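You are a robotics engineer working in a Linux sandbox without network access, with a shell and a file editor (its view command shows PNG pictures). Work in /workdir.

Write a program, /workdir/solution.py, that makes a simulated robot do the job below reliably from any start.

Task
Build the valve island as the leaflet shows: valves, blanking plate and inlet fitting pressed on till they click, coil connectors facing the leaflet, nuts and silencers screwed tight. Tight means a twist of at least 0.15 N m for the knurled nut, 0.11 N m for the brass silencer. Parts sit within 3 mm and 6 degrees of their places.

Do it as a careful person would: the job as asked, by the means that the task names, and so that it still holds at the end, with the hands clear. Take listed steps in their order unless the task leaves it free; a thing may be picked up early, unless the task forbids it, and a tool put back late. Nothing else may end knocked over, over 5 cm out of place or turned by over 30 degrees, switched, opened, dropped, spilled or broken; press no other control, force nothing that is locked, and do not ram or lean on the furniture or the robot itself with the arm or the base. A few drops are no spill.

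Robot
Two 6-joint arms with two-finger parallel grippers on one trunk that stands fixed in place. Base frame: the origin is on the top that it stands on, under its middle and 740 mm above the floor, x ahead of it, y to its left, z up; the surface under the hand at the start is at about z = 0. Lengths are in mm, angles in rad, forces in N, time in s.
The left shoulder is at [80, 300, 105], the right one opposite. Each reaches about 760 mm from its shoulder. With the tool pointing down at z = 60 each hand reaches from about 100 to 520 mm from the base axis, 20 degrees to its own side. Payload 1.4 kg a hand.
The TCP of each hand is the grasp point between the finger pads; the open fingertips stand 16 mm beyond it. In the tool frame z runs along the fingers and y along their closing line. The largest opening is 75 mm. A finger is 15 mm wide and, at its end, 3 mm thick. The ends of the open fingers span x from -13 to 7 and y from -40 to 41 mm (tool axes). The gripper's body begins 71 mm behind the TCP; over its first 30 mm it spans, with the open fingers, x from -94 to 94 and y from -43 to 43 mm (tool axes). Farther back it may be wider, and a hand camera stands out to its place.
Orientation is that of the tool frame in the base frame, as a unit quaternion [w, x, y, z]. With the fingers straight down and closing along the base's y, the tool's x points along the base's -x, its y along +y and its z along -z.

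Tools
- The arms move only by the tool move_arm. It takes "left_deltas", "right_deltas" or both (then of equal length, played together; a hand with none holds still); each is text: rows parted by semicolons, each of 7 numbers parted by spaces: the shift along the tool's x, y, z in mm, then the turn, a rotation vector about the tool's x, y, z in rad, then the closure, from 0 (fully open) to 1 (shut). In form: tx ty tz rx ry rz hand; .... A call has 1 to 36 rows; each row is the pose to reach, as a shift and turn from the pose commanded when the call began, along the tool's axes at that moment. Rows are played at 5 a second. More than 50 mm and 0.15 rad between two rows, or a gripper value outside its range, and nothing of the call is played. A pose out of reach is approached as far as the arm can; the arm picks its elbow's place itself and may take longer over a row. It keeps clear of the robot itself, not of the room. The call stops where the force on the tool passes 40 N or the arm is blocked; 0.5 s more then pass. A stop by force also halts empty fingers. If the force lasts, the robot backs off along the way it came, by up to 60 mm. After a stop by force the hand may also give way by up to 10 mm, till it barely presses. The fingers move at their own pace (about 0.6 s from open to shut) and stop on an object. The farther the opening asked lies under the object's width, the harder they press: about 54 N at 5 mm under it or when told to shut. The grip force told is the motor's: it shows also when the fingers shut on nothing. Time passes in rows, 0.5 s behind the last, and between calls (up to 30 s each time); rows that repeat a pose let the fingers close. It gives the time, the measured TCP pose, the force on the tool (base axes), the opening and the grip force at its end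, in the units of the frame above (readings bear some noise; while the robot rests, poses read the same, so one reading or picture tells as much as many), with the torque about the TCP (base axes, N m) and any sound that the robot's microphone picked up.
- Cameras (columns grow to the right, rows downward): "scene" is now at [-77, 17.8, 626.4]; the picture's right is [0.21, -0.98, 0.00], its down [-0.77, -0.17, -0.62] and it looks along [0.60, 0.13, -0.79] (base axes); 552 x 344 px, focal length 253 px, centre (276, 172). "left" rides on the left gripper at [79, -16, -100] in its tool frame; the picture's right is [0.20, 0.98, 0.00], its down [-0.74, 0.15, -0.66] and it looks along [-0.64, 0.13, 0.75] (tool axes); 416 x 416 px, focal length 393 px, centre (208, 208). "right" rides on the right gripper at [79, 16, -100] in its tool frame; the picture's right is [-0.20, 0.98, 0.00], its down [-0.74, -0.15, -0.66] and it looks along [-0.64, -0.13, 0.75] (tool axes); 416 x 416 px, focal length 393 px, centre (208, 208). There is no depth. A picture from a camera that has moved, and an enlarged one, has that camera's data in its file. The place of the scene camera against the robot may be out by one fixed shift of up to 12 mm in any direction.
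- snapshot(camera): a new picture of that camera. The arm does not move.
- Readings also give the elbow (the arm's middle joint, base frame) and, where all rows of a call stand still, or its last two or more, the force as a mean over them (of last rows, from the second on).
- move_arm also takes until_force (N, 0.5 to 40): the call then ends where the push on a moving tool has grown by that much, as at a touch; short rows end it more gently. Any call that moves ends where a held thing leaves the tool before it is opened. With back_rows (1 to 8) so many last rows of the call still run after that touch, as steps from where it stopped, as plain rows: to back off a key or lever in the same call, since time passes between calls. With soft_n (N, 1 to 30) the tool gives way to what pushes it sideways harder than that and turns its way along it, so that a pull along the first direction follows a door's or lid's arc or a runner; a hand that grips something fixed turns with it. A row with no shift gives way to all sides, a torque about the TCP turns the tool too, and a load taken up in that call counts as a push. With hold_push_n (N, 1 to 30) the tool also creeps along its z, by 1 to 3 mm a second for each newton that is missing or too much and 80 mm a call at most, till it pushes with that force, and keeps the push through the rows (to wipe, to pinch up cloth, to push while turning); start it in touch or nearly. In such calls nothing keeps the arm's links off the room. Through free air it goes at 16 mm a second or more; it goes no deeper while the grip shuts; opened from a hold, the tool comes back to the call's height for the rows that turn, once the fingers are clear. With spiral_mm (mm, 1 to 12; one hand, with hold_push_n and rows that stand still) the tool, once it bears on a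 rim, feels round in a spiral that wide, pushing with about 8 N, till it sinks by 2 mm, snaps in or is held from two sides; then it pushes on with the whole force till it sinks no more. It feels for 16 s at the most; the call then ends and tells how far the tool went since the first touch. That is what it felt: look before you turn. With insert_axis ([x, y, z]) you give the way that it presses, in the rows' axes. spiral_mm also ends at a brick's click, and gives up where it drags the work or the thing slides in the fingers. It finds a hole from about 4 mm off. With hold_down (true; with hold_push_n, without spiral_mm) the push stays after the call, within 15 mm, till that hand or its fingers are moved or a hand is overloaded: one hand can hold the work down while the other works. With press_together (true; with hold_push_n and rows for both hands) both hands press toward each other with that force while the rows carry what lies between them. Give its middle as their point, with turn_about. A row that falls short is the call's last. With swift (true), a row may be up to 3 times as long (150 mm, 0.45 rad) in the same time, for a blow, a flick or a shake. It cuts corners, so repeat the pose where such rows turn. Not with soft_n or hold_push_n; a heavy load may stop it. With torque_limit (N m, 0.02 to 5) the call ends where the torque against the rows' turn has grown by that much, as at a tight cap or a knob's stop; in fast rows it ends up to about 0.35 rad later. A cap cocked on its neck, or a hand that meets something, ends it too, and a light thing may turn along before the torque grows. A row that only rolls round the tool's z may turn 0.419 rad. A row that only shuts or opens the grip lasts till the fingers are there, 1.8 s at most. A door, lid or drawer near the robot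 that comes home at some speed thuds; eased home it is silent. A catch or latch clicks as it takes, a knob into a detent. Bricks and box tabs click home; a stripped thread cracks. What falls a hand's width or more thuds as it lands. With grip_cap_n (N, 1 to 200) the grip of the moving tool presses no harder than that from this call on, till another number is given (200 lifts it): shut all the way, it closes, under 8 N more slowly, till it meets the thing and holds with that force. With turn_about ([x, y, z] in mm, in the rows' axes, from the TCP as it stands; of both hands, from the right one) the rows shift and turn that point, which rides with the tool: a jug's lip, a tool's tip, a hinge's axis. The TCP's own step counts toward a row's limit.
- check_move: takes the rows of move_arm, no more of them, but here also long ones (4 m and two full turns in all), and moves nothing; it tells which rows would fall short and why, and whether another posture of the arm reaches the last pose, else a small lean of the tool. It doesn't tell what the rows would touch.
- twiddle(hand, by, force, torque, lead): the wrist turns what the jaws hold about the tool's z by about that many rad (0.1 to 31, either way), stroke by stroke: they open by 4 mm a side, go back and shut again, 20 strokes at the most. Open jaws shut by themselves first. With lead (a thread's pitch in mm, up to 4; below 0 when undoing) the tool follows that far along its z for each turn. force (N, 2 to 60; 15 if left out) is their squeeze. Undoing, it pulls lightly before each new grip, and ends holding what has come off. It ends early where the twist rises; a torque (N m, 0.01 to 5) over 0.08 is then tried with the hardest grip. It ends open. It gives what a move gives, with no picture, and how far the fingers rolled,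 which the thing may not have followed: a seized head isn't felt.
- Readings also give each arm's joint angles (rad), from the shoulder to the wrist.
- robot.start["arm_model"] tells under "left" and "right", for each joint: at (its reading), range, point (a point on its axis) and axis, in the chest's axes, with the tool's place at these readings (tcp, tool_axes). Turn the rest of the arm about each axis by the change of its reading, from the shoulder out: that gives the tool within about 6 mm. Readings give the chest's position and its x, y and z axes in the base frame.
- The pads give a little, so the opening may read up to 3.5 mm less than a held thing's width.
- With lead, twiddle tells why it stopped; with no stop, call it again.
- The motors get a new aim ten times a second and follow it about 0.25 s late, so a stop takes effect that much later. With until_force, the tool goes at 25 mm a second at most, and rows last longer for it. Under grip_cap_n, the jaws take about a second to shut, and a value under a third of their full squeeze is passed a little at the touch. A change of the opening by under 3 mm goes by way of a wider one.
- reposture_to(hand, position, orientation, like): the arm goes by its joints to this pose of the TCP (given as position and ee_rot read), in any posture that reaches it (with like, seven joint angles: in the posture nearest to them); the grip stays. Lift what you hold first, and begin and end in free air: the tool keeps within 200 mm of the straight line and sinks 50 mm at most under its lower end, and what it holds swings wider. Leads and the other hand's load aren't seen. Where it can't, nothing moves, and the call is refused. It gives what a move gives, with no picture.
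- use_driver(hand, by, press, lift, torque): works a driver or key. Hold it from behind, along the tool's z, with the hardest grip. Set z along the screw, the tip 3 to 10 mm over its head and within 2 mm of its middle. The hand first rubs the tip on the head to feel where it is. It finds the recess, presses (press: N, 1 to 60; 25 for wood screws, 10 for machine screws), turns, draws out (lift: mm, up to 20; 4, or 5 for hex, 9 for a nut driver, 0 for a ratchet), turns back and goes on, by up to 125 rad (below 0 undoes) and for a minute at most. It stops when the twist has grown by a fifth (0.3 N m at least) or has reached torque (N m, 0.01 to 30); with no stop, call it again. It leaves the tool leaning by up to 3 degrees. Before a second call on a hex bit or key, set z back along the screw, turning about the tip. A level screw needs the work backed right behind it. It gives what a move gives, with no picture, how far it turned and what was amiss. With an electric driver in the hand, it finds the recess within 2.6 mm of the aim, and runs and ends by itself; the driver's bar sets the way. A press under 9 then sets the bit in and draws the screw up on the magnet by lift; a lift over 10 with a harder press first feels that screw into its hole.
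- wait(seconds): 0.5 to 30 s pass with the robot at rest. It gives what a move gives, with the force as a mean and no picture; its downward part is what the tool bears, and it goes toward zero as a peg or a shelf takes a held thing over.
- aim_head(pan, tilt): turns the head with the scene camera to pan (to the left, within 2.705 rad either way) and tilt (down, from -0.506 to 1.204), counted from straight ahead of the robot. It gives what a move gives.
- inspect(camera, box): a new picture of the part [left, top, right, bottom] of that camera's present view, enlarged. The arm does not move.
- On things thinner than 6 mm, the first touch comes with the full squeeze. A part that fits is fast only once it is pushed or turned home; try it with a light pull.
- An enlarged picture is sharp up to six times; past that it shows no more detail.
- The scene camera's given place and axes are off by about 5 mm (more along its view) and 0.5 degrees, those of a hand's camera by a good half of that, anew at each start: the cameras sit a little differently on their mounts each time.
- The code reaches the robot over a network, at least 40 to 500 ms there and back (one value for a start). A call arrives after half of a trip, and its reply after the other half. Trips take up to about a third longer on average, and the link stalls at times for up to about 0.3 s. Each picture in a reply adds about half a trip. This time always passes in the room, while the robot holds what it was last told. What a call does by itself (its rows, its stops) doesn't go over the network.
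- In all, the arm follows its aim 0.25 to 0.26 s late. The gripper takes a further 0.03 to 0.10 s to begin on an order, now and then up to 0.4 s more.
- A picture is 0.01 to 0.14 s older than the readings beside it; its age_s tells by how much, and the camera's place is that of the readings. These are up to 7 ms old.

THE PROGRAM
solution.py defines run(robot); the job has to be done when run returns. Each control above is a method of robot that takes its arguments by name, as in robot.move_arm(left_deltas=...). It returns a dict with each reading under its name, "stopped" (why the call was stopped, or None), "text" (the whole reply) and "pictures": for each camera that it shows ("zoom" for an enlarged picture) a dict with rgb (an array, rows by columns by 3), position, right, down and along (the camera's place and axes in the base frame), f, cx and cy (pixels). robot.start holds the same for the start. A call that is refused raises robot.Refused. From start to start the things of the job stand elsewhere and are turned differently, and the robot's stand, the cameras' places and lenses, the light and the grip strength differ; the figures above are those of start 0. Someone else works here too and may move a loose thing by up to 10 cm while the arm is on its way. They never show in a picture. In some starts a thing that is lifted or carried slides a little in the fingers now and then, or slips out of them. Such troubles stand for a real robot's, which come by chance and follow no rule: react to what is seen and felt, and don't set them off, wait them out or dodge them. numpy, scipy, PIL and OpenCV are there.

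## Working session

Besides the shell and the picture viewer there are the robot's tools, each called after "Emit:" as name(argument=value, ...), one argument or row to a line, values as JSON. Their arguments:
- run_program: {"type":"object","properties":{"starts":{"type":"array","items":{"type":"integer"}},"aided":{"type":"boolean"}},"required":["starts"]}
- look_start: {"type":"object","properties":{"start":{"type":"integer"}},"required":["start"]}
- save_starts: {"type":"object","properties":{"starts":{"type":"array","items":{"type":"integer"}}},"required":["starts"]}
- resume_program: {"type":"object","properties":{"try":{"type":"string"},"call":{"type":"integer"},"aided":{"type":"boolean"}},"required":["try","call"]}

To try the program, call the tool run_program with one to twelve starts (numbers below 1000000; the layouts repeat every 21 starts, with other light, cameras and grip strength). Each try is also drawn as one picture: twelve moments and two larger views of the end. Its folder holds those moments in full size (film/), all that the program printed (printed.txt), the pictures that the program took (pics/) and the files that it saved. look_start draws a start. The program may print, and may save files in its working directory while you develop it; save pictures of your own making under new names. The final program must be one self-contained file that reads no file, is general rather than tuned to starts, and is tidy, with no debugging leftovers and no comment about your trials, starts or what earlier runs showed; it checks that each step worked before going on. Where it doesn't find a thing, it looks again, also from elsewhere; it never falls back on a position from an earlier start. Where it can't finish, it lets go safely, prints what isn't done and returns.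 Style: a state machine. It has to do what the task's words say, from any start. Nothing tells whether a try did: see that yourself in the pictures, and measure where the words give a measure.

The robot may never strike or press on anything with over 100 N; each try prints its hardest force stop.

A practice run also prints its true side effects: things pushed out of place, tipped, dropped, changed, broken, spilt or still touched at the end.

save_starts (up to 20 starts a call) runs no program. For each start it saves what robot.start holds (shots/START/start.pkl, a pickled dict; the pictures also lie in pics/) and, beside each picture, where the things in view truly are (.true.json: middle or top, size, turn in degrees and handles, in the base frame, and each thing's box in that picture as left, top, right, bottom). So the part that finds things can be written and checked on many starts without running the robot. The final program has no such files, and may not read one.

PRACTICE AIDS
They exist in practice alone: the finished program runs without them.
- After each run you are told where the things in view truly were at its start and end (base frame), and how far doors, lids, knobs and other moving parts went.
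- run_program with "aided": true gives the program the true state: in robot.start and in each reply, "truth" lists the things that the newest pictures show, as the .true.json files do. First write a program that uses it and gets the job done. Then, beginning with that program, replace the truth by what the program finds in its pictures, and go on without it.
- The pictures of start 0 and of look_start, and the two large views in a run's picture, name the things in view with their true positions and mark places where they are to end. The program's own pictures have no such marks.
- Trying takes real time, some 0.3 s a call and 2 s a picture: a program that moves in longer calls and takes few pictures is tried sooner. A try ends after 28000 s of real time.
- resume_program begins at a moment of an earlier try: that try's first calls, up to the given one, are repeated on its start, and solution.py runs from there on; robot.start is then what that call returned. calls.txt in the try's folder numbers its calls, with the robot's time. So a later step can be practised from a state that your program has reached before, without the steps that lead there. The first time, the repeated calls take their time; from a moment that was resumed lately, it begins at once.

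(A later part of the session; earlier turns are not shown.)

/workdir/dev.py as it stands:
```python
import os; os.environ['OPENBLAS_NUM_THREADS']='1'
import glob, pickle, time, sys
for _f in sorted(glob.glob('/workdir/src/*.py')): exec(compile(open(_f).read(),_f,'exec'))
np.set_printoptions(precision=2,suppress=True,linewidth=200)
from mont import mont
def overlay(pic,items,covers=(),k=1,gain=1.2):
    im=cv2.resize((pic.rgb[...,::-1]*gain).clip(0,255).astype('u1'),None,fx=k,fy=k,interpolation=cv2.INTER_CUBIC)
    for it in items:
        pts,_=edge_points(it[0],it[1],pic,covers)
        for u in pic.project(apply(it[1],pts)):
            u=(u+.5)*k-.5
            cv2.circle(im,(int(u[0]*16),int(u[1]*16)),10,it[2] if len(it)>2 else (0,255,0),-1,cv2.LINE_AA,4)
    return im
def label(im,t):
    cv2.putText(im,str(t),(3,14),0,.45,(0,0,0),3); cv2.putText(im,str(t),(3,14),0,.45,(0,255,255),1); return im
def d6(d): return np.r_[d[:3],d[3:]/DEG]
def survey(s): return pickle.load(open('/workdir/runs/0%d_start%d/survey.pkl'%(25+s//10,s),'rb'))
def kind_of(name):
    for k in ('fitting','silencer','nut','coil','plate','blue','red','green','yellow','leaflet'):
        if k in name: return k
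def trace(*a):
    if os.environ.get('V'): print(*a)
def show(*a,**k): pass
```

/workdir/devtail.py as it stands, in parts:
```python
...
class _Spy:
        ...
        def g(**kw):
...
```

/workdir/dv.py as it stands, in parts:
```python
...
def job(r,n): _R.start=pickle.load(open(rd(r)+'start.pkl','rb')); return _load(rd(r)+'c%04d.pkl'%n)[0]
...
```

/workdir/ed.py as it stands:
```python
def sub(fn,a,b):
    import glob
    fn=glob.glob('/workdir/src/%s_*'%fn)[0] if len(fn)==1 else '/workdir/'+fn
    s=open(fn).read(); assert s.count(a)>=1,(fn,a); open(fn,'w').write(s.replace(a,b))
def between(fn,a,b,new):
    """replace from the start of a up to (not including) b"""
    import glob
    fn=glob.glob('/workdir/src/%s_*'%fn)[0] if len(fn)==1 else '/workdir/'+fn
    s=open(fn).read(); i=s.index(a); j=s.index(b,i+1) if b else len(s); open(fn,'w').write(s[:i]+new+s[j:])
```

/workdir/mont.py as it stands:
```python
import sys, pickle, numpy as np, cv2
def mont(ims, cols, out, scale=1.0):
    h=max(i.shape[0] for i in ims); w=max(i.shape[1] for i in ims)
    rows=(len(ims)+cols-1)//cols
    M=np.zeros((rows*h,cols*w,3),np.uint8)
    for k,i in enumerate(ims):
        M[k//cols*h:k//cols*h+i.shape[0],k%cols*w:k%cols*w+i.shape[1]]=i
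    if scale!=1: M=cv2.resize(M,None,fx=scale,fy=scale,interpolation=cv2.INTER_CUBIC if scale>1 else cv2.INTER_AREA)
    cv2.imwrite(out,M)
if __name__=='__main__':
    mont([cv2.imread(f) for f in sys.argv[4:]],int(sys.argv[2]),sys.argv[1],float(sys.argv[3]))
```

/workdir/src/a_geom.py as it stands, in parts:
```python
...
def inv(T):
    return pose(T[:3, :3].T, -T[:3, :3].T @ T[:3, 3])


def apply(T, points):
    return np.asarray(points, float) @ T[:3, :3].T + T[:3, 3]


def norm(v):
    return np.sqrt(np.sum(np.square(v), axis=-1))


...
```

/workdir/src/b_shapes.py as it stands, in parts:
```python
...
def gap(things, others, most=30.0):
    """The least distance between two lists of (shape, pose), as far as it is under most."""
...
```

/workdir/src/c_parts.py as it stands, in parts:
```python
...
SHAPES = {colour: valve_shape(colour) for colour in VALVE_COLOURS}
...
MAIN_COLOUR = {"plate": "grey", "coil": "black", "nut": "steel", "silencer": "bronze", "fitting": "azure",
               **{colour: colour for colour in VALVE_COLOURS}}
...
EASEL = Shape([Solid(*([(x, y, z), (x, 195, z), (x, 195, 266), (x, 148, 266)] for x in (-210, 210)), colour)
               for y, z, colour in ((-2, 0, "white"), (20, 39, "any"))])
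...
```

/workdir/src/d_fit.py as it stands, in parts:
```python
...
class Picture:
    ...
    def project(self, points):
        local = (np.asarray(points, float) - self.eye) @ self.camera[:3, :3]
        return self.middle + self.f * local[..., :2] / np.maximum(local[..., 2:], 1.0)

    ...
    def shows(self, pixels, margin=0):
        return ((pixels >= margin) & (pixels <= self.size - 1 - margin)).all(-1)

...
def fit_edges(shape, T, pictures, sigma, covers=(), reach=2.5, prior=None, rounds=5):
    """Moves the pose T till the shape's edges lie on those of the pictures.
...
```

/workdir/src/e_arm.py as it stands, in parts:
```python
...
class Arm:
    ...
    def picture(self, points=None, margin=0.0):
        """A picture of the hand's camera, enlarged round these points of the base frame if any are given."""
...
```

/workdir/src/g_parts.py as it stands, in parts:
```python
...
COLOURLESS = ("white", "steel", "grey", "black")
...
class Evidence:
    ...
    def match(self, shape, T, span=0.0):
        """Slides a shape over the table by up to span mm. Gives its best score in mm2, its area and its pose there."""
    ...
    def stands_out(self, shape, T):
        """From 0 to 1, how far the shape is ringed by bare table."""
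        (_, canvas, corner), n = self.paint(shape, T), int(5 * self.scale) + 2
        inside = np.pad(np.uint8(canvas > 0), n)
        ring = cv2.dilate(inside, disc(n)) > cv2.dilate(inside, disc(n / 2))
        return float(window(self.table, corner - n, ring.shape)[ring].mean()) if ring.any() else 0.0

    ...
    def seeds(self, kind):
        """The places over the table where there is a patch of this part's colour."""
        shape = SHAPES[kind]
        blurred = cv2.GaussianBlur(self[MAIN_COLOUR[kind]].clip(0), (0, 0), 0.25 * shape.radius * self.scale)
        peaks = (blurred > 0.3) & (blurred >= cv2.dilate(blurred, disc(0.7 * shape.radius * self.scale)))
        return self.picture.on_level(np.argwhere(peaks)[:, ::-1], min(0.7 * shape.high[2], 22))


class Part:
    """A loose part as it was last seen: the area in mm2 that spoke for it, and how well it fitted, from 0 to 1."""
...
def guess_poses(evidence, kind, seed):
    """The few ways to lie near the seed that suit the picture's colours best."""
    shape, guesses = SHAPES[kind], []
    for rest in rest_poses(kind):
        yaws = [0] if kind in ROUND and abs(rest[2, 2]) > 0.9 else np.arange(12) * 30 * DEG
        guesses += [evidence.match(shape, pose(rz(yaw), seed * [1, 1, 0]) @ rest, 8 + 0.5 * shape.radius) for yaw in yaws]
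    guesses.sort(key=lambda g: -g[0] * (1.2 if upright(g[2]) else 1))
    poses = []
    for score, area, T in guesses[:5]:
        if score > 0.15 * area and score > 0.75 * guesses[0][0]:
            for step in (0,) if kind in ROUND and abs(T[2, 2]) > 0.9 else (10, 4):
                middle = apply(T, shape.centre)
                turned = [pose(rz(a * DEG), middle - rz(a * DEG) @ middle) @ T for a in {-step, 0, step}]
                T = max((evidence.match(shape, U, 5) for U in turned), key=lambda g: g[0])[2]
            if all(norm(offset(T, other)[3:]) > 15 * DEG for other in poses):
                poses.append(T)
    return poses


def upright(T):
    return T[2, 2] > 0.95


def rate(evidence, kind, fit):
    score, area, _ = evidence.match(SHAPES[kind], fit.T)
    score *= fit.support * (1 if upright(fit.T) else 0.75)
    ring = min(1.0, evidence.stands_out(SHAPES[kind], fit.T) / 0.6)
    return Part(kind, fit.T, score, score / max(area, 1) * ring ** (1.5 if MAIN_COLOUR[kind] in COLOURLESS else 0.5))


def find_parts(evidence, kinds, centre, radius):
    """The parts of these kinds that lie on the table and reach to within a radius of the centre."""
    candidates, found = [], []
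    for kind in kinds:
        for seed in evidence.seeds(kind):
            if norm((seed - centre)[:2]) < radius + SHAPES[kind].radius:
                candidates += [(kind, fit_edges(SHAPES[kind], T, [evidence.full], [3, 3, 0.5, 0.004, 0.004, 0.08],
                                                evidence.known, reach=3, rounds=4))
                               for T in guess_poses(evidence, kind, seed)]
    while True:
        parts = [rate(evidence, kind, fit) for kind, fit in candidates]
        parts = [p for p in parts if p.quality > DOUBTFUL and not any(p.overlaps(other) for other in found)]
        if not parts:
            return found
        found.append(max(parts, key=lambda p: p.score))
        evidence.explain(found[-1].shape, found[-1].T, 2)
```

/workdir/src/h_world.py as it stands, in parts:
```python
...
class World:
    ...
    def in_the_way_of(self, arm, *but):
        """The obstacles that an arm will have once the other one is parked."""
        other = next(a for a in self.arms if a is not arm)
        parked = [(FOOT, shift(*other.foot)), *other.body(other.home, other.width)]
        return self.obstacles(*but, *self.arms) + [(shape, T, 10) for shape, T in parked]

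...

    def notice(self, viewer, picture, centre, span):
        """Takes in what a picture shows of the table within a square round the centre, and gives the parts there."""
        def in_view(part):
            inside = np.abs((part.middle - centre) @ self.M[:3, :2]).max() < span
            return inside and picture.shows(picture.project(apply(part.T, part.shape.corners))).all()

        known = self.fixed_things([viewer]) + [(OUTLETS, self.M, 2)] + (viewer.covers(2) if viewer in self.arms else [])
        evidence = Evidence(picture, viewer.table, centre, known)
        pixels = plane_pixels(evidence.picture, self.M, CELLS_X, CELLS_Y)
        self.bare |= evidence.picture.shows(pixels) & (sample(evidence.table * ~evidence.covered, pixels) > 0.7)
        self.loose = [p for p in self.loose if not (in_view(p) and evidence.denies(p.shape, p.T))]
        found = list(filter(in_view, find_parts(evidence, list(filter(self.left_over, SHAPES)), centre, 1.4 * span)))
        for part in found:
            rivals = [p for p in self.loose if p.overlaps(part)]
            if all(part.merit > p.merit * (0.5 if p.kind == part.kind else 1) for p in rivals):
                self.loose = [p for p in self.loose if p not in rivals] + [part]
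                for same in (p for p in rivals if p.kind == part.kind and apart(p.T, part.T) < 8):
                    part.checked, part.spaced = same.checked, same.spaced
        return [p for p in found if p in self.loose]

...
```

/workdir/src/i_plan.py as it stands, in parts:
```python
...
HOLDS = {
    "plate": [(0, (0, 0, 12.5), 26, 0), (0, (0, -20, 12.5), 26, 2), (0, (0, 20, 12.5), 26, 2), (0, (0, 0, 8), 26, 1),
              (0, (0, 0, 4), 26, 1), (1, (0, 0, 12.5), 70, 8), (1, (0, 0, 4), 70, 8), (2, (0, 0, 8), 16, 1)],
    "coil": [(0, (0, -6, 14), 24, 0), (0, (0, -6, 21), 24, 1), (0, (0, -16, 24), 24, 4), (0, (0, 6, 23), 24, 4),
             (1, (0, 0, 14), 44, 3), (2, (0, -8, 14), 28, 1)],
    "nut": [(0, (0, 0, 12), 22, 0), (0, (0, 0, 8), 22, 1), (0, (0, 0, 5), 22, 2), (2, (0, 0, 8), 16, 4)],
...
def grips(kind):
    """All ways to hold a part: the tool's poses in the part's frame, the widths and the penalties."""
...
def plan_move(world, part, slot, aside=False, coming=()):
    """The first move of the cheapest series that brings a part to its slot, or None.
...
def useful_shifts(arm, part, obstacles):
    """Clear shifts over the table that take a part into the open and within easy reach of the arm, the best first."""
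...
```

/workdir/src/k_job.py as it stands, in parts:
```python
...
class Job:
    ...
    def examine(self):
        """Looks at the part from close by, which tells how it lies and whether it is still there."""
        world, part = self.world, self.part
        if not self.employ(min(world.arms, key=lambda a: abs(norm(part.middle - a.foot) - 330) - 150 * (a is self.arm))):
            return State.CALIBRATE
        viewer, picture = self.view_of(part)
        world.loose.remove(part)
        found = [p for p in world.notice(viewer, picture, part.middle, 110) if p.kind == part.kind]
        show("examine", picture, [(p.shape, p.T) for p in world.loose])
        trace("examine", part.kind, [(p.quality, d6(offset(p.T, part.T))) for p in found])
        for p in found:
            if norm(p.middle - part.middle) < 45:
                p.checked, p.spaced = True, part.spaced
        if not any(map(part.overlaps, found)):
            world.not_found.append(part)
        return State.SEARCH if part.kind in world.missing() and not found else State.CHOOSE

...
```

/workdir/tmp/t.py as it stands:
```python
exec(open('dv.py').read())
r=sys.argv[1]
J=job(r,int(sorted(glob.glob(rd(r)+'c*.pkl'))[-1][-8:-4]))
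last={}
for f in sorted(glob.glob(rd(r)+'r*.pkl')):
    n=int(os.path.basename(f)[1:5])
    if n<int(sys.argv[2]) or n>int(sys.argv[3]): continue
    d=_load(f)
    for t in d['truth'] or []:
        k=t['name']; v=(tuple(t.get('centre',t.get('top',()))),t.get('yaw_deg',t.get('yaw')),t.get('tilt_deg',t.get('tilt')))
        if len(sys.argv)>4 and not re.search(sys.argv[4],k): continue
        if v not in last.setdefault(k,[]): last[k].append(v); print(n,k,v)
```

View /workdir/tmp/m.png

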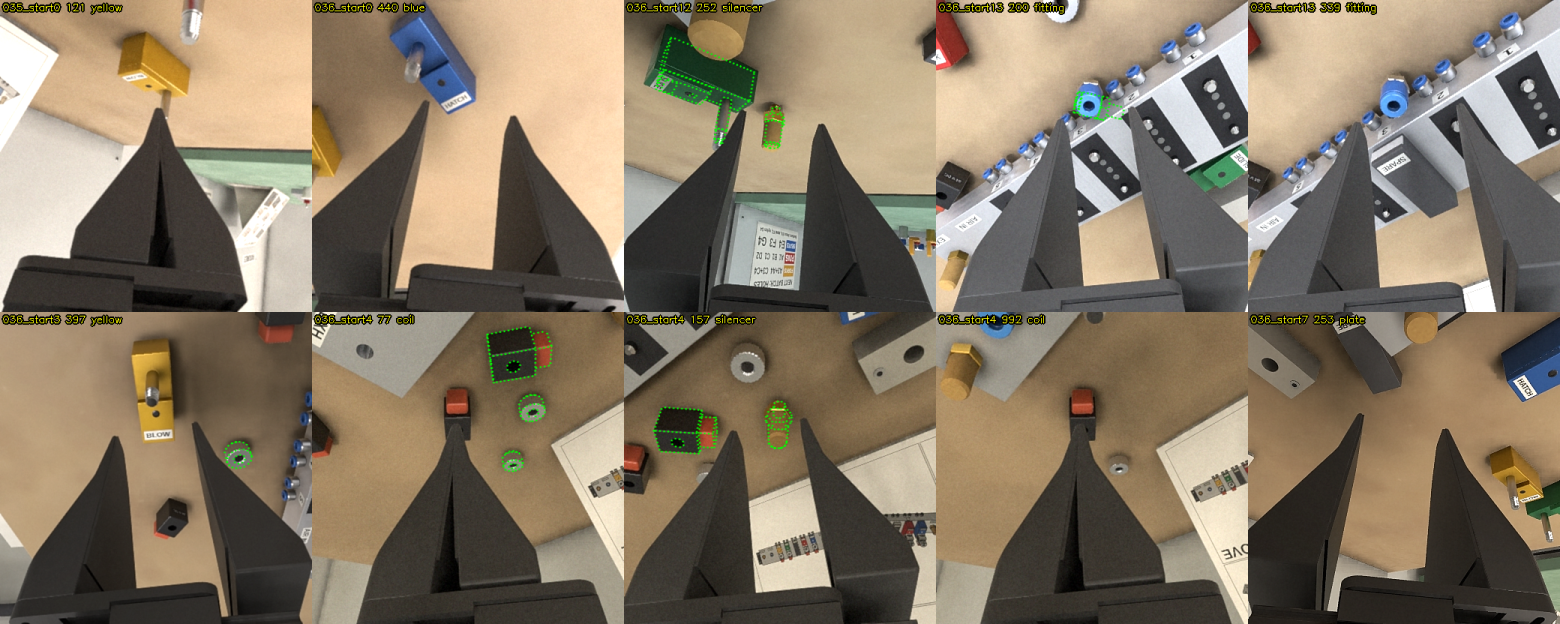

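```bash
cd /workdir; cat ed.py; cat > tmp/e.py <<'E'
from ed import *
sub('g','''    guesses.sort(key=lambda g: -g[0] * (1.2 if upright(g[2]) else 1))
    poses = []
    for score, area, T in guesses[:5]:
        if score > 0.15 * area and score > 0.75 * guesses[0][0]:
''','''    guesses.sort(key=lambda g: -g[0])
    poses = []
    for score, area, T in [g for g in guesses if upright(g[2])][:3] + [g for g in guesses if not upright(g[2])][:8]:
        if score > 0.12 * area and score > (0.5 if upright(T) else 0.75) * guesses[0][0]:
''')
between('g','def rate(','def find_parts','''def rate(evidence, kind, fit, odds):
    score, area, _ = evidence.match(SHAPES[kind], fit.T)
    score *= fit.support * odds * (1 if upright(fit.T) else 0.75)
    ring = min(1.0, evidence.stands_out(SHAPES[kind], fit.T) / 0.6)
    return Part(kind, fit.T, score, score / max(area, 1) * ring ** (1.5 if MAIN_COLOUR[kind] in COLOURLESS else 0.5))


''')
between('g','def find_parts','        parts = [p for p in parts if p.quality','''def find_parts(evidence, kinds, centre, radius, expected):
    """The parts of these kinds that lie on the table and reach to within a radius of the centre.

    A part is more likely to lie as it is expected to than in any other way.
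    """
    guesses, found = [(p.kind, evidence.match(p.shape, p.T, 14)[2], 1.2) for p in expected], []
    for kind in kinds:
        for seed in evidence.seeds(kind):
            if norm((seed - centre)[:2]) < radius + SHAPES[kind].radius:
                guesses += [(kind, T, 1) for T in guess_poses(evidence, kind, seed)]
    candidates = [(kind, fit_edges(SHAPES[kind], T, [evidence.full], [3, 3, 0.5, 0.004, 0.004, 0.08], evidence.known,
                                   reach=3, rounds=4), odds) for kind, T, odds in guesses]
    while True:
        parts = [rate(evidence, *candidate) for candidate in candidates]
''')
sub('h','''            return inside and picture.shows(picture.project(apply(part.T, part.shape.corners))).all()
''','''            return inside and picture.shows(picture.project(apply(part.T, part.shape.rim))).mean() > 0.7
''')
sub('h','''        found = list(filter(in_view, find_parts(evidence, list(filter(self.left_over, SHAPES)), centre, 1.4 * span)))
''','''        kinds, expected = filter(self.left_over, SHAPES), filter(in_view, self.loose)
        found = list(filter(in_view, find_parts(evidence, kinds, centre, 1.4 * span, expected)))
        self.loose = [p for p in self.loose if p is not in_doubt]
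''')
sub('h','''    def notice(self, viewer, picture, centre, span):
        """Takes in what a picture shows of the table within a square round the centre, and gives the parts there."""
''','''    def notice(self, viewer, picture, centre, span, in_doubt=None):
        """Takes in what a picture shows of the table within a square round the centre, and gives the parts there.

        in_doubt: a part that is to be forgotten unless it is found anew.
        """
''')
sub('k','''        world.loose.remove(part)
        found = [p for p in world.notice(viewer, picture, part.middle, 110) if p.kind == part.kind]
''','''        found = [p for p in world.notice(viewer, picture, part.middle, 120, part) if p.kind == part.kind]
''')
E
./py tmp/e.py; ./py tex.py 035 036;  ./raw 036_start9 143 147; ./raw 036_start9 161 167; ./raw 036_start0 124 130; bash lg 036_start0 78 8 | grep "fetch\|=="; ./py tmp/t.py 036_start0 78 140 'valve'
```

```text
def sub(fn,a,b):
    import glob
    fn=glob.glob('/workdir/src/%s_*'%fn)[0] if len(fn)==1 else '/workdir/'+fn
    s=open(fn).read(); assert s.count(a)>=1,(fn,a); open(fn,'w').write(s.replace(a,b))
def between(fn,a,b,new):
    """replace from the start of a up to (not including) b"""
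    import glob
    fn=glob.glob('/workdir/src/%s_*'%fn)[0] if len(fn)==1 else '/workdir/'+fn
    s=open(fn).read(); i=s.index(a); j=s.index(b,i+1) if b else len(s); open(fn,'w').write(s[:i]+new+s[j:])
035_start0 121 yellow [('nut', np.float64(0.27), 'false')]  
035_start1 182 blue [('fitting', np.float64(0.25), 'false')]  
035_start1 317 silencer [] missed [[463.0, 265.0, 53.0]]
036_start12 252 silencer [('green', np.float64(0.28), 'false'), ('silencer', np.float64(0.67), 'false')] missed [[699.0, 397.0, 22.0]]
036_start13 334 fitting [('fitting', np.float64(0.44), 'tilt 0')]  
148 looks 0.6912718093073046
#143 2 t 207.2 F (0.2 0.2 0.4) M (-0.01 0.03 0.05) w 33.6 0.0 (391.9 -21.0 37.7)
at grip [-0.2 0.7 0.9 -0.2 0.1 -0.1]
#144 1 t 208.0 F (-0.8 -0.6 0.0) M (-0.02 -0.01 -0.01) w 15.1 50.8 (391.5 -20.7 37.8)
#145 6 t 209.8 F (-0.5 -0.4 -0.7) M (0.0 0.03 0.01) w 0.0 39.2 (391.7 -19.8 61.8)
load 0.21 [-2.8 4.0 -0.4 -3.2 -0.2 -18.7] 0.0
TROUBLE the silencer is not held as it should be
== 146 t209 RECOVER silencer
#147 reposture_to 1 t 210.8 F (-1.0 0.4 -0.4) M (0.02 -0.01 -0.02) w 0.0 39.1 (391.7 -19.8 61.8)
!147 stopped (right hand): the held thing left the tool; the commanded pose is now the measured one
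#161 2 t 231.2 F (1.1 0.4 -1.2) M (0.0 -0.01 -0.02) w 34.1 0.2 (430.3 -35.1 19.9)
at grip [0.6 -0.4 0.3 0.3 -0.2 -0.1]
#162 1 t 232.5 F (0.5 1.4 0.9) M (-0.02 0.04 -0.01) w 15.1 51.3 (430.6 -35.3 20.0)
#163 6 t 234.3 F (2.4 2.4 0.2) M (-0.01 0.02 0.0) w 15.1 50.4 (428.5 -37.4 34.2)
load 0.81 [0.7 0.2 -0.3 -0.1 0.6 -0.2] 15.1
== 164 t234 SET_DOWN silencer
#166 25 t 236.9 F (-2.7 0.5 -0.9) M (-0.15 -0.01 -0.02) w 0.0 39.5 (451.0 -114.3 107.5)
!166 heard: thud | stopped in row 8 (right hand): the held thing left the tool; the commanded pose is now the measured one
TROUBLE the right arm was stopped: stopped in row 8 (right hand): the held thing left the tool; the commanded pose is now the meas
== 166 t236 RECOVER silencer
#167 reposture_to 1 t 237.8 F (-0.8 -0.2 -0.1) M (-0.01 -0.02 -0.01) w 0.0 39.4 (450.2 -112.6 106.6)
#124 5 t 184.6 F (-0.5 0.1 1.0) M (-0.03 -0.02 0.04) w 7.9 54.2 (686.7 605.4 59.1)
touch [1.3 1.5 -3.0]
#125 36 t 192.7 F (3.8 2.1 0.4) M (0.07 -0.11 -0.04) w 7.9 53.8 (545.1 531.9 59.2)
#126 9 t 195.2 F (0.6 1.3 1.5) M (0.04 -0.18 -0.01) w 7.9 53.7 (514.2 514.8 59.0)
pushed along [-168.6 -91.0 -1.1]
#127 8 t 197.6 F (0.0 -0.3 -2.3) M (0.0 0.03 0.01) w 7.9 54.4 (508.8 514.6 76.3)
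== 127 t197 SET_DOWN silencer
#129 25 t 203.7 F (-0.2 0.2 -0.2) M (-0.04 0.05 0.01) w 0.0 41.3 (440.1 470.8 81.0)
#130 5 t 204.6 F (0.3 0.6 -0.2) M (-0.01 0.02 -0.01) w 0.0 41.0 (440.3 470.6 81.0)
!130 stopped in row 1 (left hand): the held thing left the tool; the commanded pose is now the measured one
TROUBLE the left arm was stopped: stopped in row 1 (left hand): the held thing left the tool; the commanded pose is now the measur
== 130 t204 RECOVER silencer
== 93 t141 PUSH silencer
== 127 t197 SET_DOWN silencer
82 blue valve ((457.0, 496.0, 33.0), 158.0, 0)
82 yellow valve ((601.0, 424.0, 33.0), -51.0, 0)
93 blue valve ((451.0, 494.0, 48.0), 158.0, 2)
97 blue valve ((699.0, 618.0, 52.0), 20.0, 71)
135 blue valve ((453.0, 468.0, 33.0), 160.0, 0)
```

```bash
cd /workdir; diff -rq src bak/src_036; grep -n "in_doubt\|expected" src/h_world.py src/g_parts.py | head; ./raw 036_start12 246 260 | cut -c1-120; ./raw 036_start12 218 232 | cut -c1-120
```

```text
Files src/g_parts.py and bak/src_036/g_parts.py differ
Files src/h_world.py and bak/src_036/h_world.py differ
Files src/k_job.py and bak/src_036/k_job.py differ
src/h_world.py:97:    def notice(self, viewer, picture, centre, span, in_doubt=None):
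src/h_world.py:100:        in_doubt: a part that is to be forgotten unless it is found anew.
src/h_world.py:111:        kinds, expected = filter(self.left_over, SHAPES), filter(in_view, self.loose)
src/h_world.py:112:        found = list(filter(in_view, find_parts(evidence, kinds, centre, 1.4 * span, expected)))
src/h_world.py:113:        self.loose = [p for p in self.loose if p is not in_doubt]
src/g_parts.py:190:def find_parts(evidence, kinds, centre, radius, expected):
src/g_parts.py:193:    A part is more likely to lie as it is expected to than in any other way.
src/g_parts.py:195:    guesses, found = [(p.kind, evidence.match(p.shape, p.T, 14)[2], 1.2) for p in expected], []
#246 5 t 369.3 F (0.0 0.4 -0.5) M (0.0 -0.05 -0.12) w 33.6 0.0 (707.3 401.4 7.2)
#247 4 t 370.7 F (2.6 1.2 -0.4) M (0.04 0.0 -0.02) w 33.6 0.1 (706.6 401.6 15.5)
TROUBLE a pose is out of reach
== 247 t370 RECOVER silencer
#248 reposture_to 1 t 371.5 F (0.9 0.0 0.7) M (-0.01 0.11 0.0) w 33.6 0.1 (706.1 403.0 17.3)
#249 11 t 374.4 F (-5.3 -1.8 -0.8) M (0.01 -0.03 -0.01) w 33.6 0.0 (705.5 403.1 80.2)
== 249 t374 CHOOSE silencer
== 249 t374 EXAMINE silencer
#251 11 t 377.4 F (-1.8 -0.1 -1.6) M (-0.01 -0.03 -0.05) w 33.6 0.1 (585.5 369.8 86.2)
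examine silencer ((0.49 [43.6 9.3 -6.7 -0.5 0.2 1.8]))
== 252 t377 CHOOSE silencer
hemmed in silencer [755.1 411.4 21.4]
== 252 t377 EXAMINE silencer
#254 4 t 380.0 F (0.7 1.4 1.5) M (0.01 -0.02 -0.01) w 33.6 0.0 (570.3 361.3 134.0)
examine silencer ((0.72 [-52.3 -13.2 0.1 0.0 0.0 -3.9]))
== 255 t380 CHOOSE silencer
== 255 t380 EXAMINE silencer
#257 4 t 382.6 F (-0.5 -0.8 -0.8) M (0.0 0.03 0.0) w 33.6 0.1 (579.2 366.4 89.0)
examine silencer ((0.77 [2.3 2.0 0.1 -0.0 -0.0 -0.9]))
== 258 t382 CHOOSE silencer
== 258 t382 FETCH silencer
fetch left silencer tilt -49.98 width 16 34 6.81 True
#260 12 t 386.8 F (3.1 1.0 0.8) M (0.02 0.01 0.02) w 33.6 0.1 (702.7 399.2 66.3)
#218 1 t 337.9 F (2.1 -0.4 0.7) M (0.0 0.02 -0.02) w 28.7 0.0 (530.3 331.9 58.6)
#219 7 t 339.9 F (-1.5 0.7 -1.4) M (-0.02 -0.03 -0.04) w 28.7 0.0 (529.8 331.9 84.8)
== 219 t339 CHOOSE silencer
== 219 t339 VERIFY silencer
island 0.89 163 [0.9 2.6 -0.7 0.1 -0.1 0.0]
seated 0.82 [-0.1 -0.1 0.7 -0.0 0.2 -6.3]
== 221 t339 CHOOSE silencer
== 221 t339 FETCH silencer
fetch left silencer tilt -49.96 width 16 34 2.63 True
#222 1 t 341.3 F (-1.2 0.9 -0.4) M (0.0 -0.01 0.01) w 33.6 0.1 (529.3 332.2 84.8)
#224 15 t 345.2 F (1.6 0.3 0.8) M (-0.04 0.0 0.03) w 33.6 0.0 (699.5 395.5 74.0)
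#225 5 t 346.8 F (-2.3 -0.9 -0.6) M (0.01 -0.02 0.02) w 33.6 0.0 (696.2 394.1 39.2)
locate 0.51 [6.8 4.0 4.8 0.3 -0.1 -8.5]
#227 4 t 348.4 F (-0.3 0.4 0.7) M (-0.02 0.0 0.03) w 33.6 0.1 (702.6 396.6 38.9)
#228 2 t 349.4 F (-1.9 0.2 -0.4) M (0.0 0.0 -0.05) w 33.6 0.0 (702.9 397.1 39.1)
#229 2 t 350.4 F (-1.9 -0.1 0.0) M (0.02 0.0 0.0) w 33.6 0.1 (703.5 397.4 38.0)
#230 3 t 351.6 F (1.1 -0.9 -0.6) M (0.01 -0.02 -0.01) w 33.6 0.1 (704.1 397.1 35.0)
#231 2 t 352.6 F (-1.3 -0.8 -0.6) M (0.04 0.03 0.04) w 33.6 0.1 (702.8 397.7 30.3)
#232 3 t 353.8 F (-3.4 -0.9 -1.3) M (0.0 -0.03 -0.01) w 33.6 0.0 (703.1 396.8 23.6)
```

```bash
cd /workdir; cat top.py | head -30; cat > tmp/t2.py <<'E'
exec(open('dv.py').read())
J=job('036_start9',174); w=J.world; part=[p for p in w.loose if p.kind=='silencer'][0]
print(part.middle,part.T[:3,2],apply(inv(w.M),part.middle))
E=[T for s,T,_ in w.fixtures if s is EASEL][0]; print('easel frame',apply(inv(E),part.middle),(inv(E)@part.T)[:3,2],[apply(inv(E),a.foot) for a in w.arms])
for arm in w.arms:
    ob=w.in_the_way_of(arm,part); print(arm.side,gap([(part.shape,part.T)],ob),[s[:2]@E[:2,:2] for s in useful_shifts(arm,part,ob)[:7]])
E
./py tmp/t2.py; python3 mont.py tmp/m.png 3 1 runs/036_start9/o017[14]* runs/036_start9/film/$(ls runs/036_start9/film | tail -1)
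```

```text
def top(W,c,half=130,k=1.4,extra=()):
    n=int(2*half*k); im=np.full((n,n,3),255,'u1')
    def px(P): return np.c_[half-(P[:,1]-c[1]),half-(P[:,0]-c[0])]*k
    col={'blue':(255,0,0),'red':(0,0,255),'green':(0,160,0),'yellow':(0,200,220),'orange':(0,120,255),'azure':(255,160,0),'bronze':(0,90,160),'brass':(0,150,200)}
    for things,cc in((W.obstacles(*W.arms)+[(FOOT,shift(*a.foot)) for a in W.arms],None),(extra,(255,0,255))):
      for s,T,*_ in things:
        for so in s.solids: cv2.polylines(im,[cv2.convexHull((px(apply(T,so.corners))*16).astype('i4'))],True,cc or col.get(so.colour,(60,60,60)),1,cv2.LINE_AA,4)
    for a,cc in zip(W.arms,((0,0,200),(180,180,180))):
        u=unit((a.foot-c)*[1,1,0]); p=px(np.array([c+u*half*.6,c+u*half*.95])).astype(int); cv2.arrowedLine(im,tuple(p[0]),tuple(p[1]),cc,2)
    return im
[447.72  -9.46   9.15] [ 0.56 -0.83 -0.  ] [-66.88 221.03   9.15]
easel frame [-44.82  -8.44   9.15] [ 0.99 -0.14 -0.  ] [array([ -89.56, -490.87,    0.  ]), array([-534.43,  -88.26,    0.  ])]
right -0.4009873243969422 [array([-13.88, -37.52]), array([ 16.72, -36.34]), array([-27.74, -39.18]), array([ -3.69, -39.83]), array([ 30.66, -36.93]), array([ 52.23, -36.98]), array([-43.09, -35.77])]
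left -0.4009873243969422 [array([-14.17, -37.41]), array([ 16.43, -36.47]), array([-28.04, -38.96]), array([ -4. , -39.8]), array([ 30.38, -37.17]), array([-49.55, -40.5 ]), array([  6.44, -39.48])]
```

View /workdir/tmp/m.png

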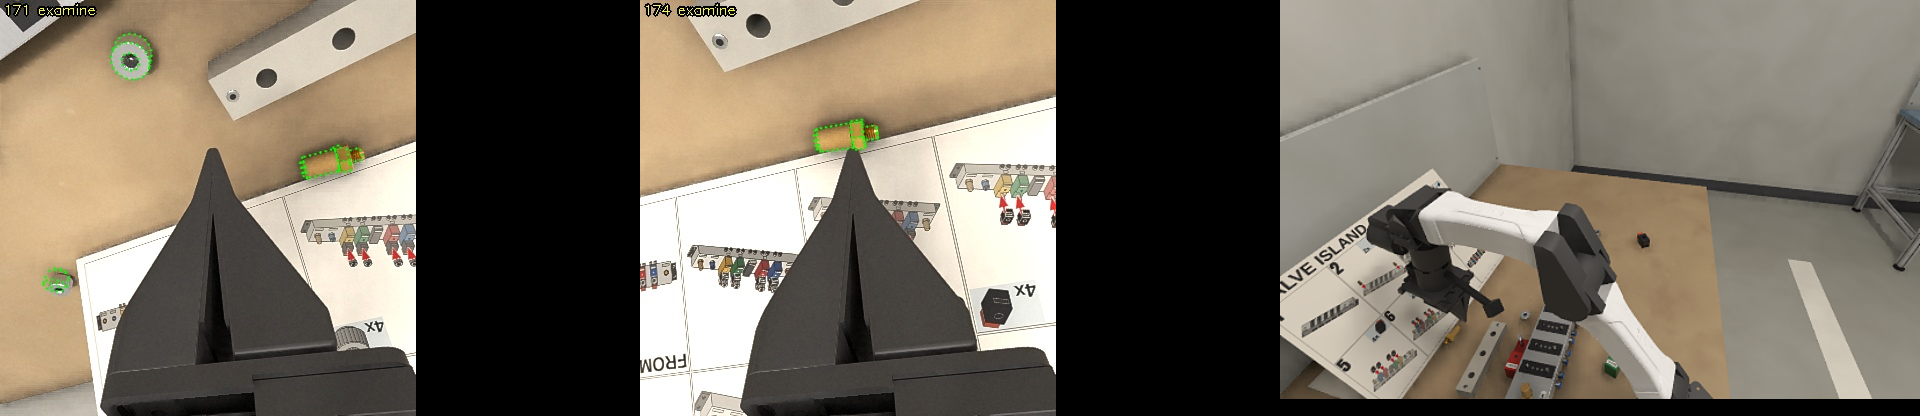

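```bash
cd /workdir; cat > tmp/t2.py <<'E'
exec(open('dv.py').read())
J=job('036_start9',174); w=J.world; part=[p for p in w.loose if p.kind=='silencer'][0]
slot=[s for s in w.slots if s.kind=='silencer' and not s.filled][0]
for extra in ([],[(2,(3,0,21.5),43,6)],[(2,(5,0,21.5),43,7)]):
    HOLDS['silencer']=HOLDS['silencer']+extra; grips.cache_clear()
    t=time.time(); m=plan_move(w,part,slot); print(extra,time.time()-t,m and (m.arm.side,m.play,m.width,(m.source@m.grip)[:3,2],m.final))
E
./py tmp/t2.py; cat dry.py | head -70; cat dall
```

```text
[] 0.29623937606811523 None
[(2, (3, 0, 21.5), 43, 6)] 0.7836661338806152 ('right', np.float64(2.040463909929422), np.int64(43), array([ 0.35,  0.24, -0.91]), np.False_)
[(2, (5, 0, 21.5), 43, 7)] 1.0156548023223877 ('right', np.float64(3.775543830814163), np.int64(43), array([ 0.35,  0.24, -0.91]), np.False_)
"""decision logic over the layouts with the skills stubbed out"""
from t14 import *
exec(open('top.py').read())
def checkpoint(*a): pass
def trace(*a):
    if a[0]=='TROUBLE': OUT.append('!!'+str(a[1])); J.patience-=60+100*bool(os.environ.get('ONE')); cv2.imwrite('tmp/stuck%d.png'%S,label(top(J.world,J.part.middle,220,.8),'%d %s %d'%(S,J.part.kind,norm(J.part.middle-J.world.arms[0].foot))))
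import dev; dev.checkpoint=checkpoint; dev.trace=trace
def put(A,q): A.told=A.commanded=inv(A.bias)@A.tool_pose(q)
Arm.picture=lambda *a:None
Arm.permits=lambda *a,**k:True
def travel(w,goal):
    global GOAL; GOAL=goal
    r=plan_route(w.arm,goal,w.world.obstacles(w.arm)); put(w.arm,goal)
Worker.travel=travel; Worker.move=lambda w,p:put(w.arm,p[-1])
class Dry(Job):
    def calibrate(j): j.arm.calibrated=True; OUT.append('CAL'); return State.CHOOSE
    def examine(j):
        W,p=j.world,j.part; arm=min(W.arms,key=lambda a:abs(norm(p.middle-a.foot)-330)-150*(a is j.arm))
        if not j.employ(arm): return State.CALIBRATE
        j.view_of(p); p.checked=True; return State.CHOOSE
    def fetch(j):
        m,p,A=j.move,j.part,j.arm; T=m.source@m.grip; g=A.self_gap(A.postures(T)[0],j.world.arms)
        OUT.append(p.kind[:3]+'%s%d%s%s%s'%('' if A is j.world.arms[0] else 'O',round(-math.asin(T[2,0])/DEG),'w' if m.width>40 else 's' if m.width<10 else '','(%.0f)'%m.play if m.play<3.5 else '','<%d>'%g if g<20 else '')+('' if m.final else '>'))
        A.width=m.width+10; j.worker.approach(T,max(T[2,3],apply(p.T,p.shape.corners)[:,2].max())+22-T[2,3])
        j.world.loose.remove(p); A.load=Part(p.kind,inv(m.grip),1,1); put(A,A.above(T,[25])[0])
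        return State.PUSH if j.pushed else State.INSERT if m.final else State.SET_DOWN
    def set_down(j):
        j.worker.approach(j.move.target@j.move.grip,14); j.arm.load=None; j.worker.rise(60)
        j.part.T=j.move.target; j.part.spaced=True; j.world.loose.append(j.part); return State.EXAMINE
    def insert(j):
        s=j.slot; j.worker.approach(j.move.target@j.move.grip,s.meets_at-s.rests_at+12); j.arm.load=None; j.worker.rise(40)
        if s.thread:
            r=plan_strokes(j.arm,apply(j.world.M@s.seat,(s.thread.grip_height+s.rests_at)*UP),s.rests_at,HOLDS[s.kind][0][2]+13,j.world.obstacles(j.arm,*[x for x in j.world.slots if x.seat[0,3]==s.seat[0,3]]))
            if len(r)<17: OUT.append('[%d]'%(len(r)*7.5-7.5))
        s.filled=s.fast=s.done=True; return State.CHOOSE
    def push(j):
        A,p=j.arm,j.pushed; d=plan_push(A,p,j.world.obstacles(p,A),*((j.move.width,[(A.load.shape,A.load.T)]) if A.load else ()))
        OUT.append('PUSH:%s@%d/t%d/%d%s'%(p.kind[:3],norm(p.middle-A.foot),math.acos(-d.tool[2,2])/DEG+.5,norm(d.step),'r'*int(d.riding)))
        A.width=A.width if A.load else 0; j.worker.approach(d.tool,50)
        p.T=shift(*d.step)@p.T; put(A,A.above(shift(*d.step)@d.tool,[70])[0]); return State.SET_DOWN if A.load else State.CHOOSE
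    def search(j): OUT.append('SEARCH'); return None
    def recover(j): j.arm.load=None; return State.CHOOSE
    def finish(j): return None
for S in map(int,sys.argv[1:]):
    W=make(S); OUT=[]; t0=time.time(); J=Dry.__new__(Dry); J.world=W; J.head=type('H',(),{'picture':lambda *a:OUT.append('HEAD')})(); J.worker=Worker(W.arms[0],W); J.robot=type('R',(),{'Refused':KeyError})
    J.slot=J.part=J.move=J.pushed=None; J.most_done,J.patience=0,PATIENCE; W.arms[0].calibrated=True
    for A in W.arms:
        q=A.q; A.errors=ERROR_USUAL.copy(); A.errors[3]=float(os.environ.get('J4',-2))*DEG; A.bias=A.reading_bias(A.errors); A.home=A.swung_out if A is W.arms[0] else A.drawn_in; put(A,A.home)
    for p in W.loose: p.checked=p.spaced=False
    J.run(State.CHOOSE)
    print(S,'%.0fs'%(time.time()-t0),'done',J.most_done,'moves',len(OUT),' '.join(o for o in OUT if os.environ.get('ALL') or not re.fullmatch(r'[a-z]{3}-?\d+>?',o)),flush=True)
#!/bin/bash
cd /workdir; printf "%s\n" ${@:-$(seq 0 19)} | xargs -P2 -I{} bash -c "timeout ${TO:-100} ./py dry.py {} 2>&1 | tail -n 4 || echo {} timeout" | sort -n | cut -c1-330
```

```bash
cd /workdir; for k in load locate seated island sight; do echo -n "$k: "; grep -h "^$k " runs/03[5-6]*/log.txt | awk '{h[int($2*20)*5]++} END{for(i=0;i<=100;i+=5) if(h[i]) printf "%d:%d ",i,h[i]; print ""}'; done; grep "^==" runs/031_start5/log.txt | tail -n 8; ./py tmp/t.py 031_start5 200 999 'coil|nut|valve' 2>&1 | awk '{z=$6+0} /, (7[0-9]|8[0-9]|10[0-9]|11[0-9])\.0\)/' | tail -n 14; grep "^stroke\|heard" runs/031_start5/log.txt | tail -n 16 | cut -c1-80;  ./py tmp/t.py 036_start4 860 1300 'coil' | grep ", 8[0-9].0)"; grep -B3 "^seated" runs/036_start4/log.txt | grep "VERIFY\|seated" | tail -n 14
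```

```text
load: 20:1 25:1 30:1 35:5 40:1 60:7 65:16 70:38 75:75 80:85 85:74 90:58 95:22 
locate: 25:1 40:1 45:3 50:1 55:3 60:1 65:4 70:6 75:17 80:42 85:47 90:30 95:11 
seated: 55:3 65:1 70:1 75:5 80:9 85:20 90:29 95:6 
island: 60:1 65:7 70:12 75:17 80:11 85:32 90:92 95:170 100:8 
sight: 70:1 75:2 80:4 85:7 90:20 95:92 100:5 
== 232 t308 FETCH nut on the coil on the blue valve
== 244 t325 INSERT nut on the coil on the blue valve
== 255 t338 SEAT nut on the coil on the blue valve
== 260 t347 VERIFY nut on the coil on the blue valve
== 262 t347 SCREW nut on the coil on the blue valve
== 301 t455 VERIFY nut on the coil on the blue valve
== 303 t455 CHOOSE nut on the coil on the blue valve
== 303 t455 FINISH nut on the coil on the blue valve
202 blue valve ((336.0, -138.0, 73.0), -45.0, 0)
217 solenoid coil ((354.0, -121.0, 82.0), -45.0, 0)
252 knurled nut ((349.0, -123.0, 118.0), -54.0, 1)
261 solenoid coil ((355.0, -120.0, 82.0), -46.0, 2)
261 blue valve ((337.0, -137.0, 74.0), -46.0, 2)
261 knurled nut ((351.0, -123.0, 111.0), 135.0, 2)
302 solenoid coil ((355.0, -120.0, 82.0), -48.0, 2)
302 knurled nut ((351.0, -123.0, 105.0), -81.0, 2)
  !155 heard: snap
down [-0.4 -0.3 0.8 0.1 0.1 -0.0] heard: snap
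pushed [-0.5 -0.4 0.9 0.2 0.2 -0.0] heard: snap
  !255 heard: pop
strokes 210.00 0.00
stroke 0.06 22.00 [-0.8 0.6 -0.7 -0.0 0.1 1.1]
stroke 0.04 21.90 [-0.3 -0.3 0.7 -0.2 -0.3 0.9]
stroke 0.08 22.00 [-0.1 1.1 0.4 0.3 -0.1 0.8]
stroke 0.02 21.70 [0.0 0.2 0.5 -0.0 -0.3 0.9]
stroke 0.02 21.60 [-0.3 1.4 0.1 0.2 -0.2 0.8]
stroke 0.07 21.60 [-0.6 -0.6 1.0 0.0 -0.2 0.9]
stroke 0.07 21.70 [-0.1 0.7 0.2 0.0 -0.0 1.1]
stroke 0.05 22.00 [0.2 0.7 0.3 0.1 -0.3 1.1]
stroke 0.08 22.00 [0.2 0.8 0.4 0.2 -0.2 1.1]
stroke 0.38 21.60 [-0.2 -3.7 -0.3 -0.7 -0.4 2.6]
stroke 0.30 21.70 [0.6 -0.7 0.2 -0.1 -0.6 -177.5]
867 solenoid coil ((318.0, -85.0, 82.0), -44.0, 0)
903 solenoid coil ((351.0, -118.0, 82.0), -44.0, 0)
943 solenoid coil ((416.0, -183.0, 82.0), -43.0, 0)
1158 solenoid coil ((448.0, -215.0, 82.0), -44.0, 0)
1195 solenoid coil ((318.0, -85.0, 82.0), -45.0, 0)
1206 solenoid coil ((318.0, -86.0, 82.0), -45.0, 0)
== 902 t1248 VERIFY coil on the red valve
seated 0.81 [0.0 -0.2 -0.5 0.5 -0.5 0.6]
== 942 t1302 VERIFY coil on the green valve
seated 0.83 [-0.0 -0.0 -0.5 -0.8 0.3 1.2]
== 1157 t1639 VERIFY coil on the yellow valve
seated 0.78 [-0.3 0.2 -0.6 -0.2 -1.1 0.5]
== 1194 t1693 VERIFY nut on the coil on the blue valve
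seated 0.97 [0.1 0.3 7.7 -0.2 0.2 -0.3]
== 1205 t1716 VERIFY blue valve
seated 0.59 [0.1 -0.2 0.4 4.0 3.5 -1.2]
== 1208 t1718 VERIFY blue valve
seated 0.56 [0.1 -0.3 0.5 3.6 3.4 -1.0]
== 1211 t1719 VERIFY blue valve
seated 0.58 [0.1 -0.3 0.5 3.6 3.2 -1.1]
```

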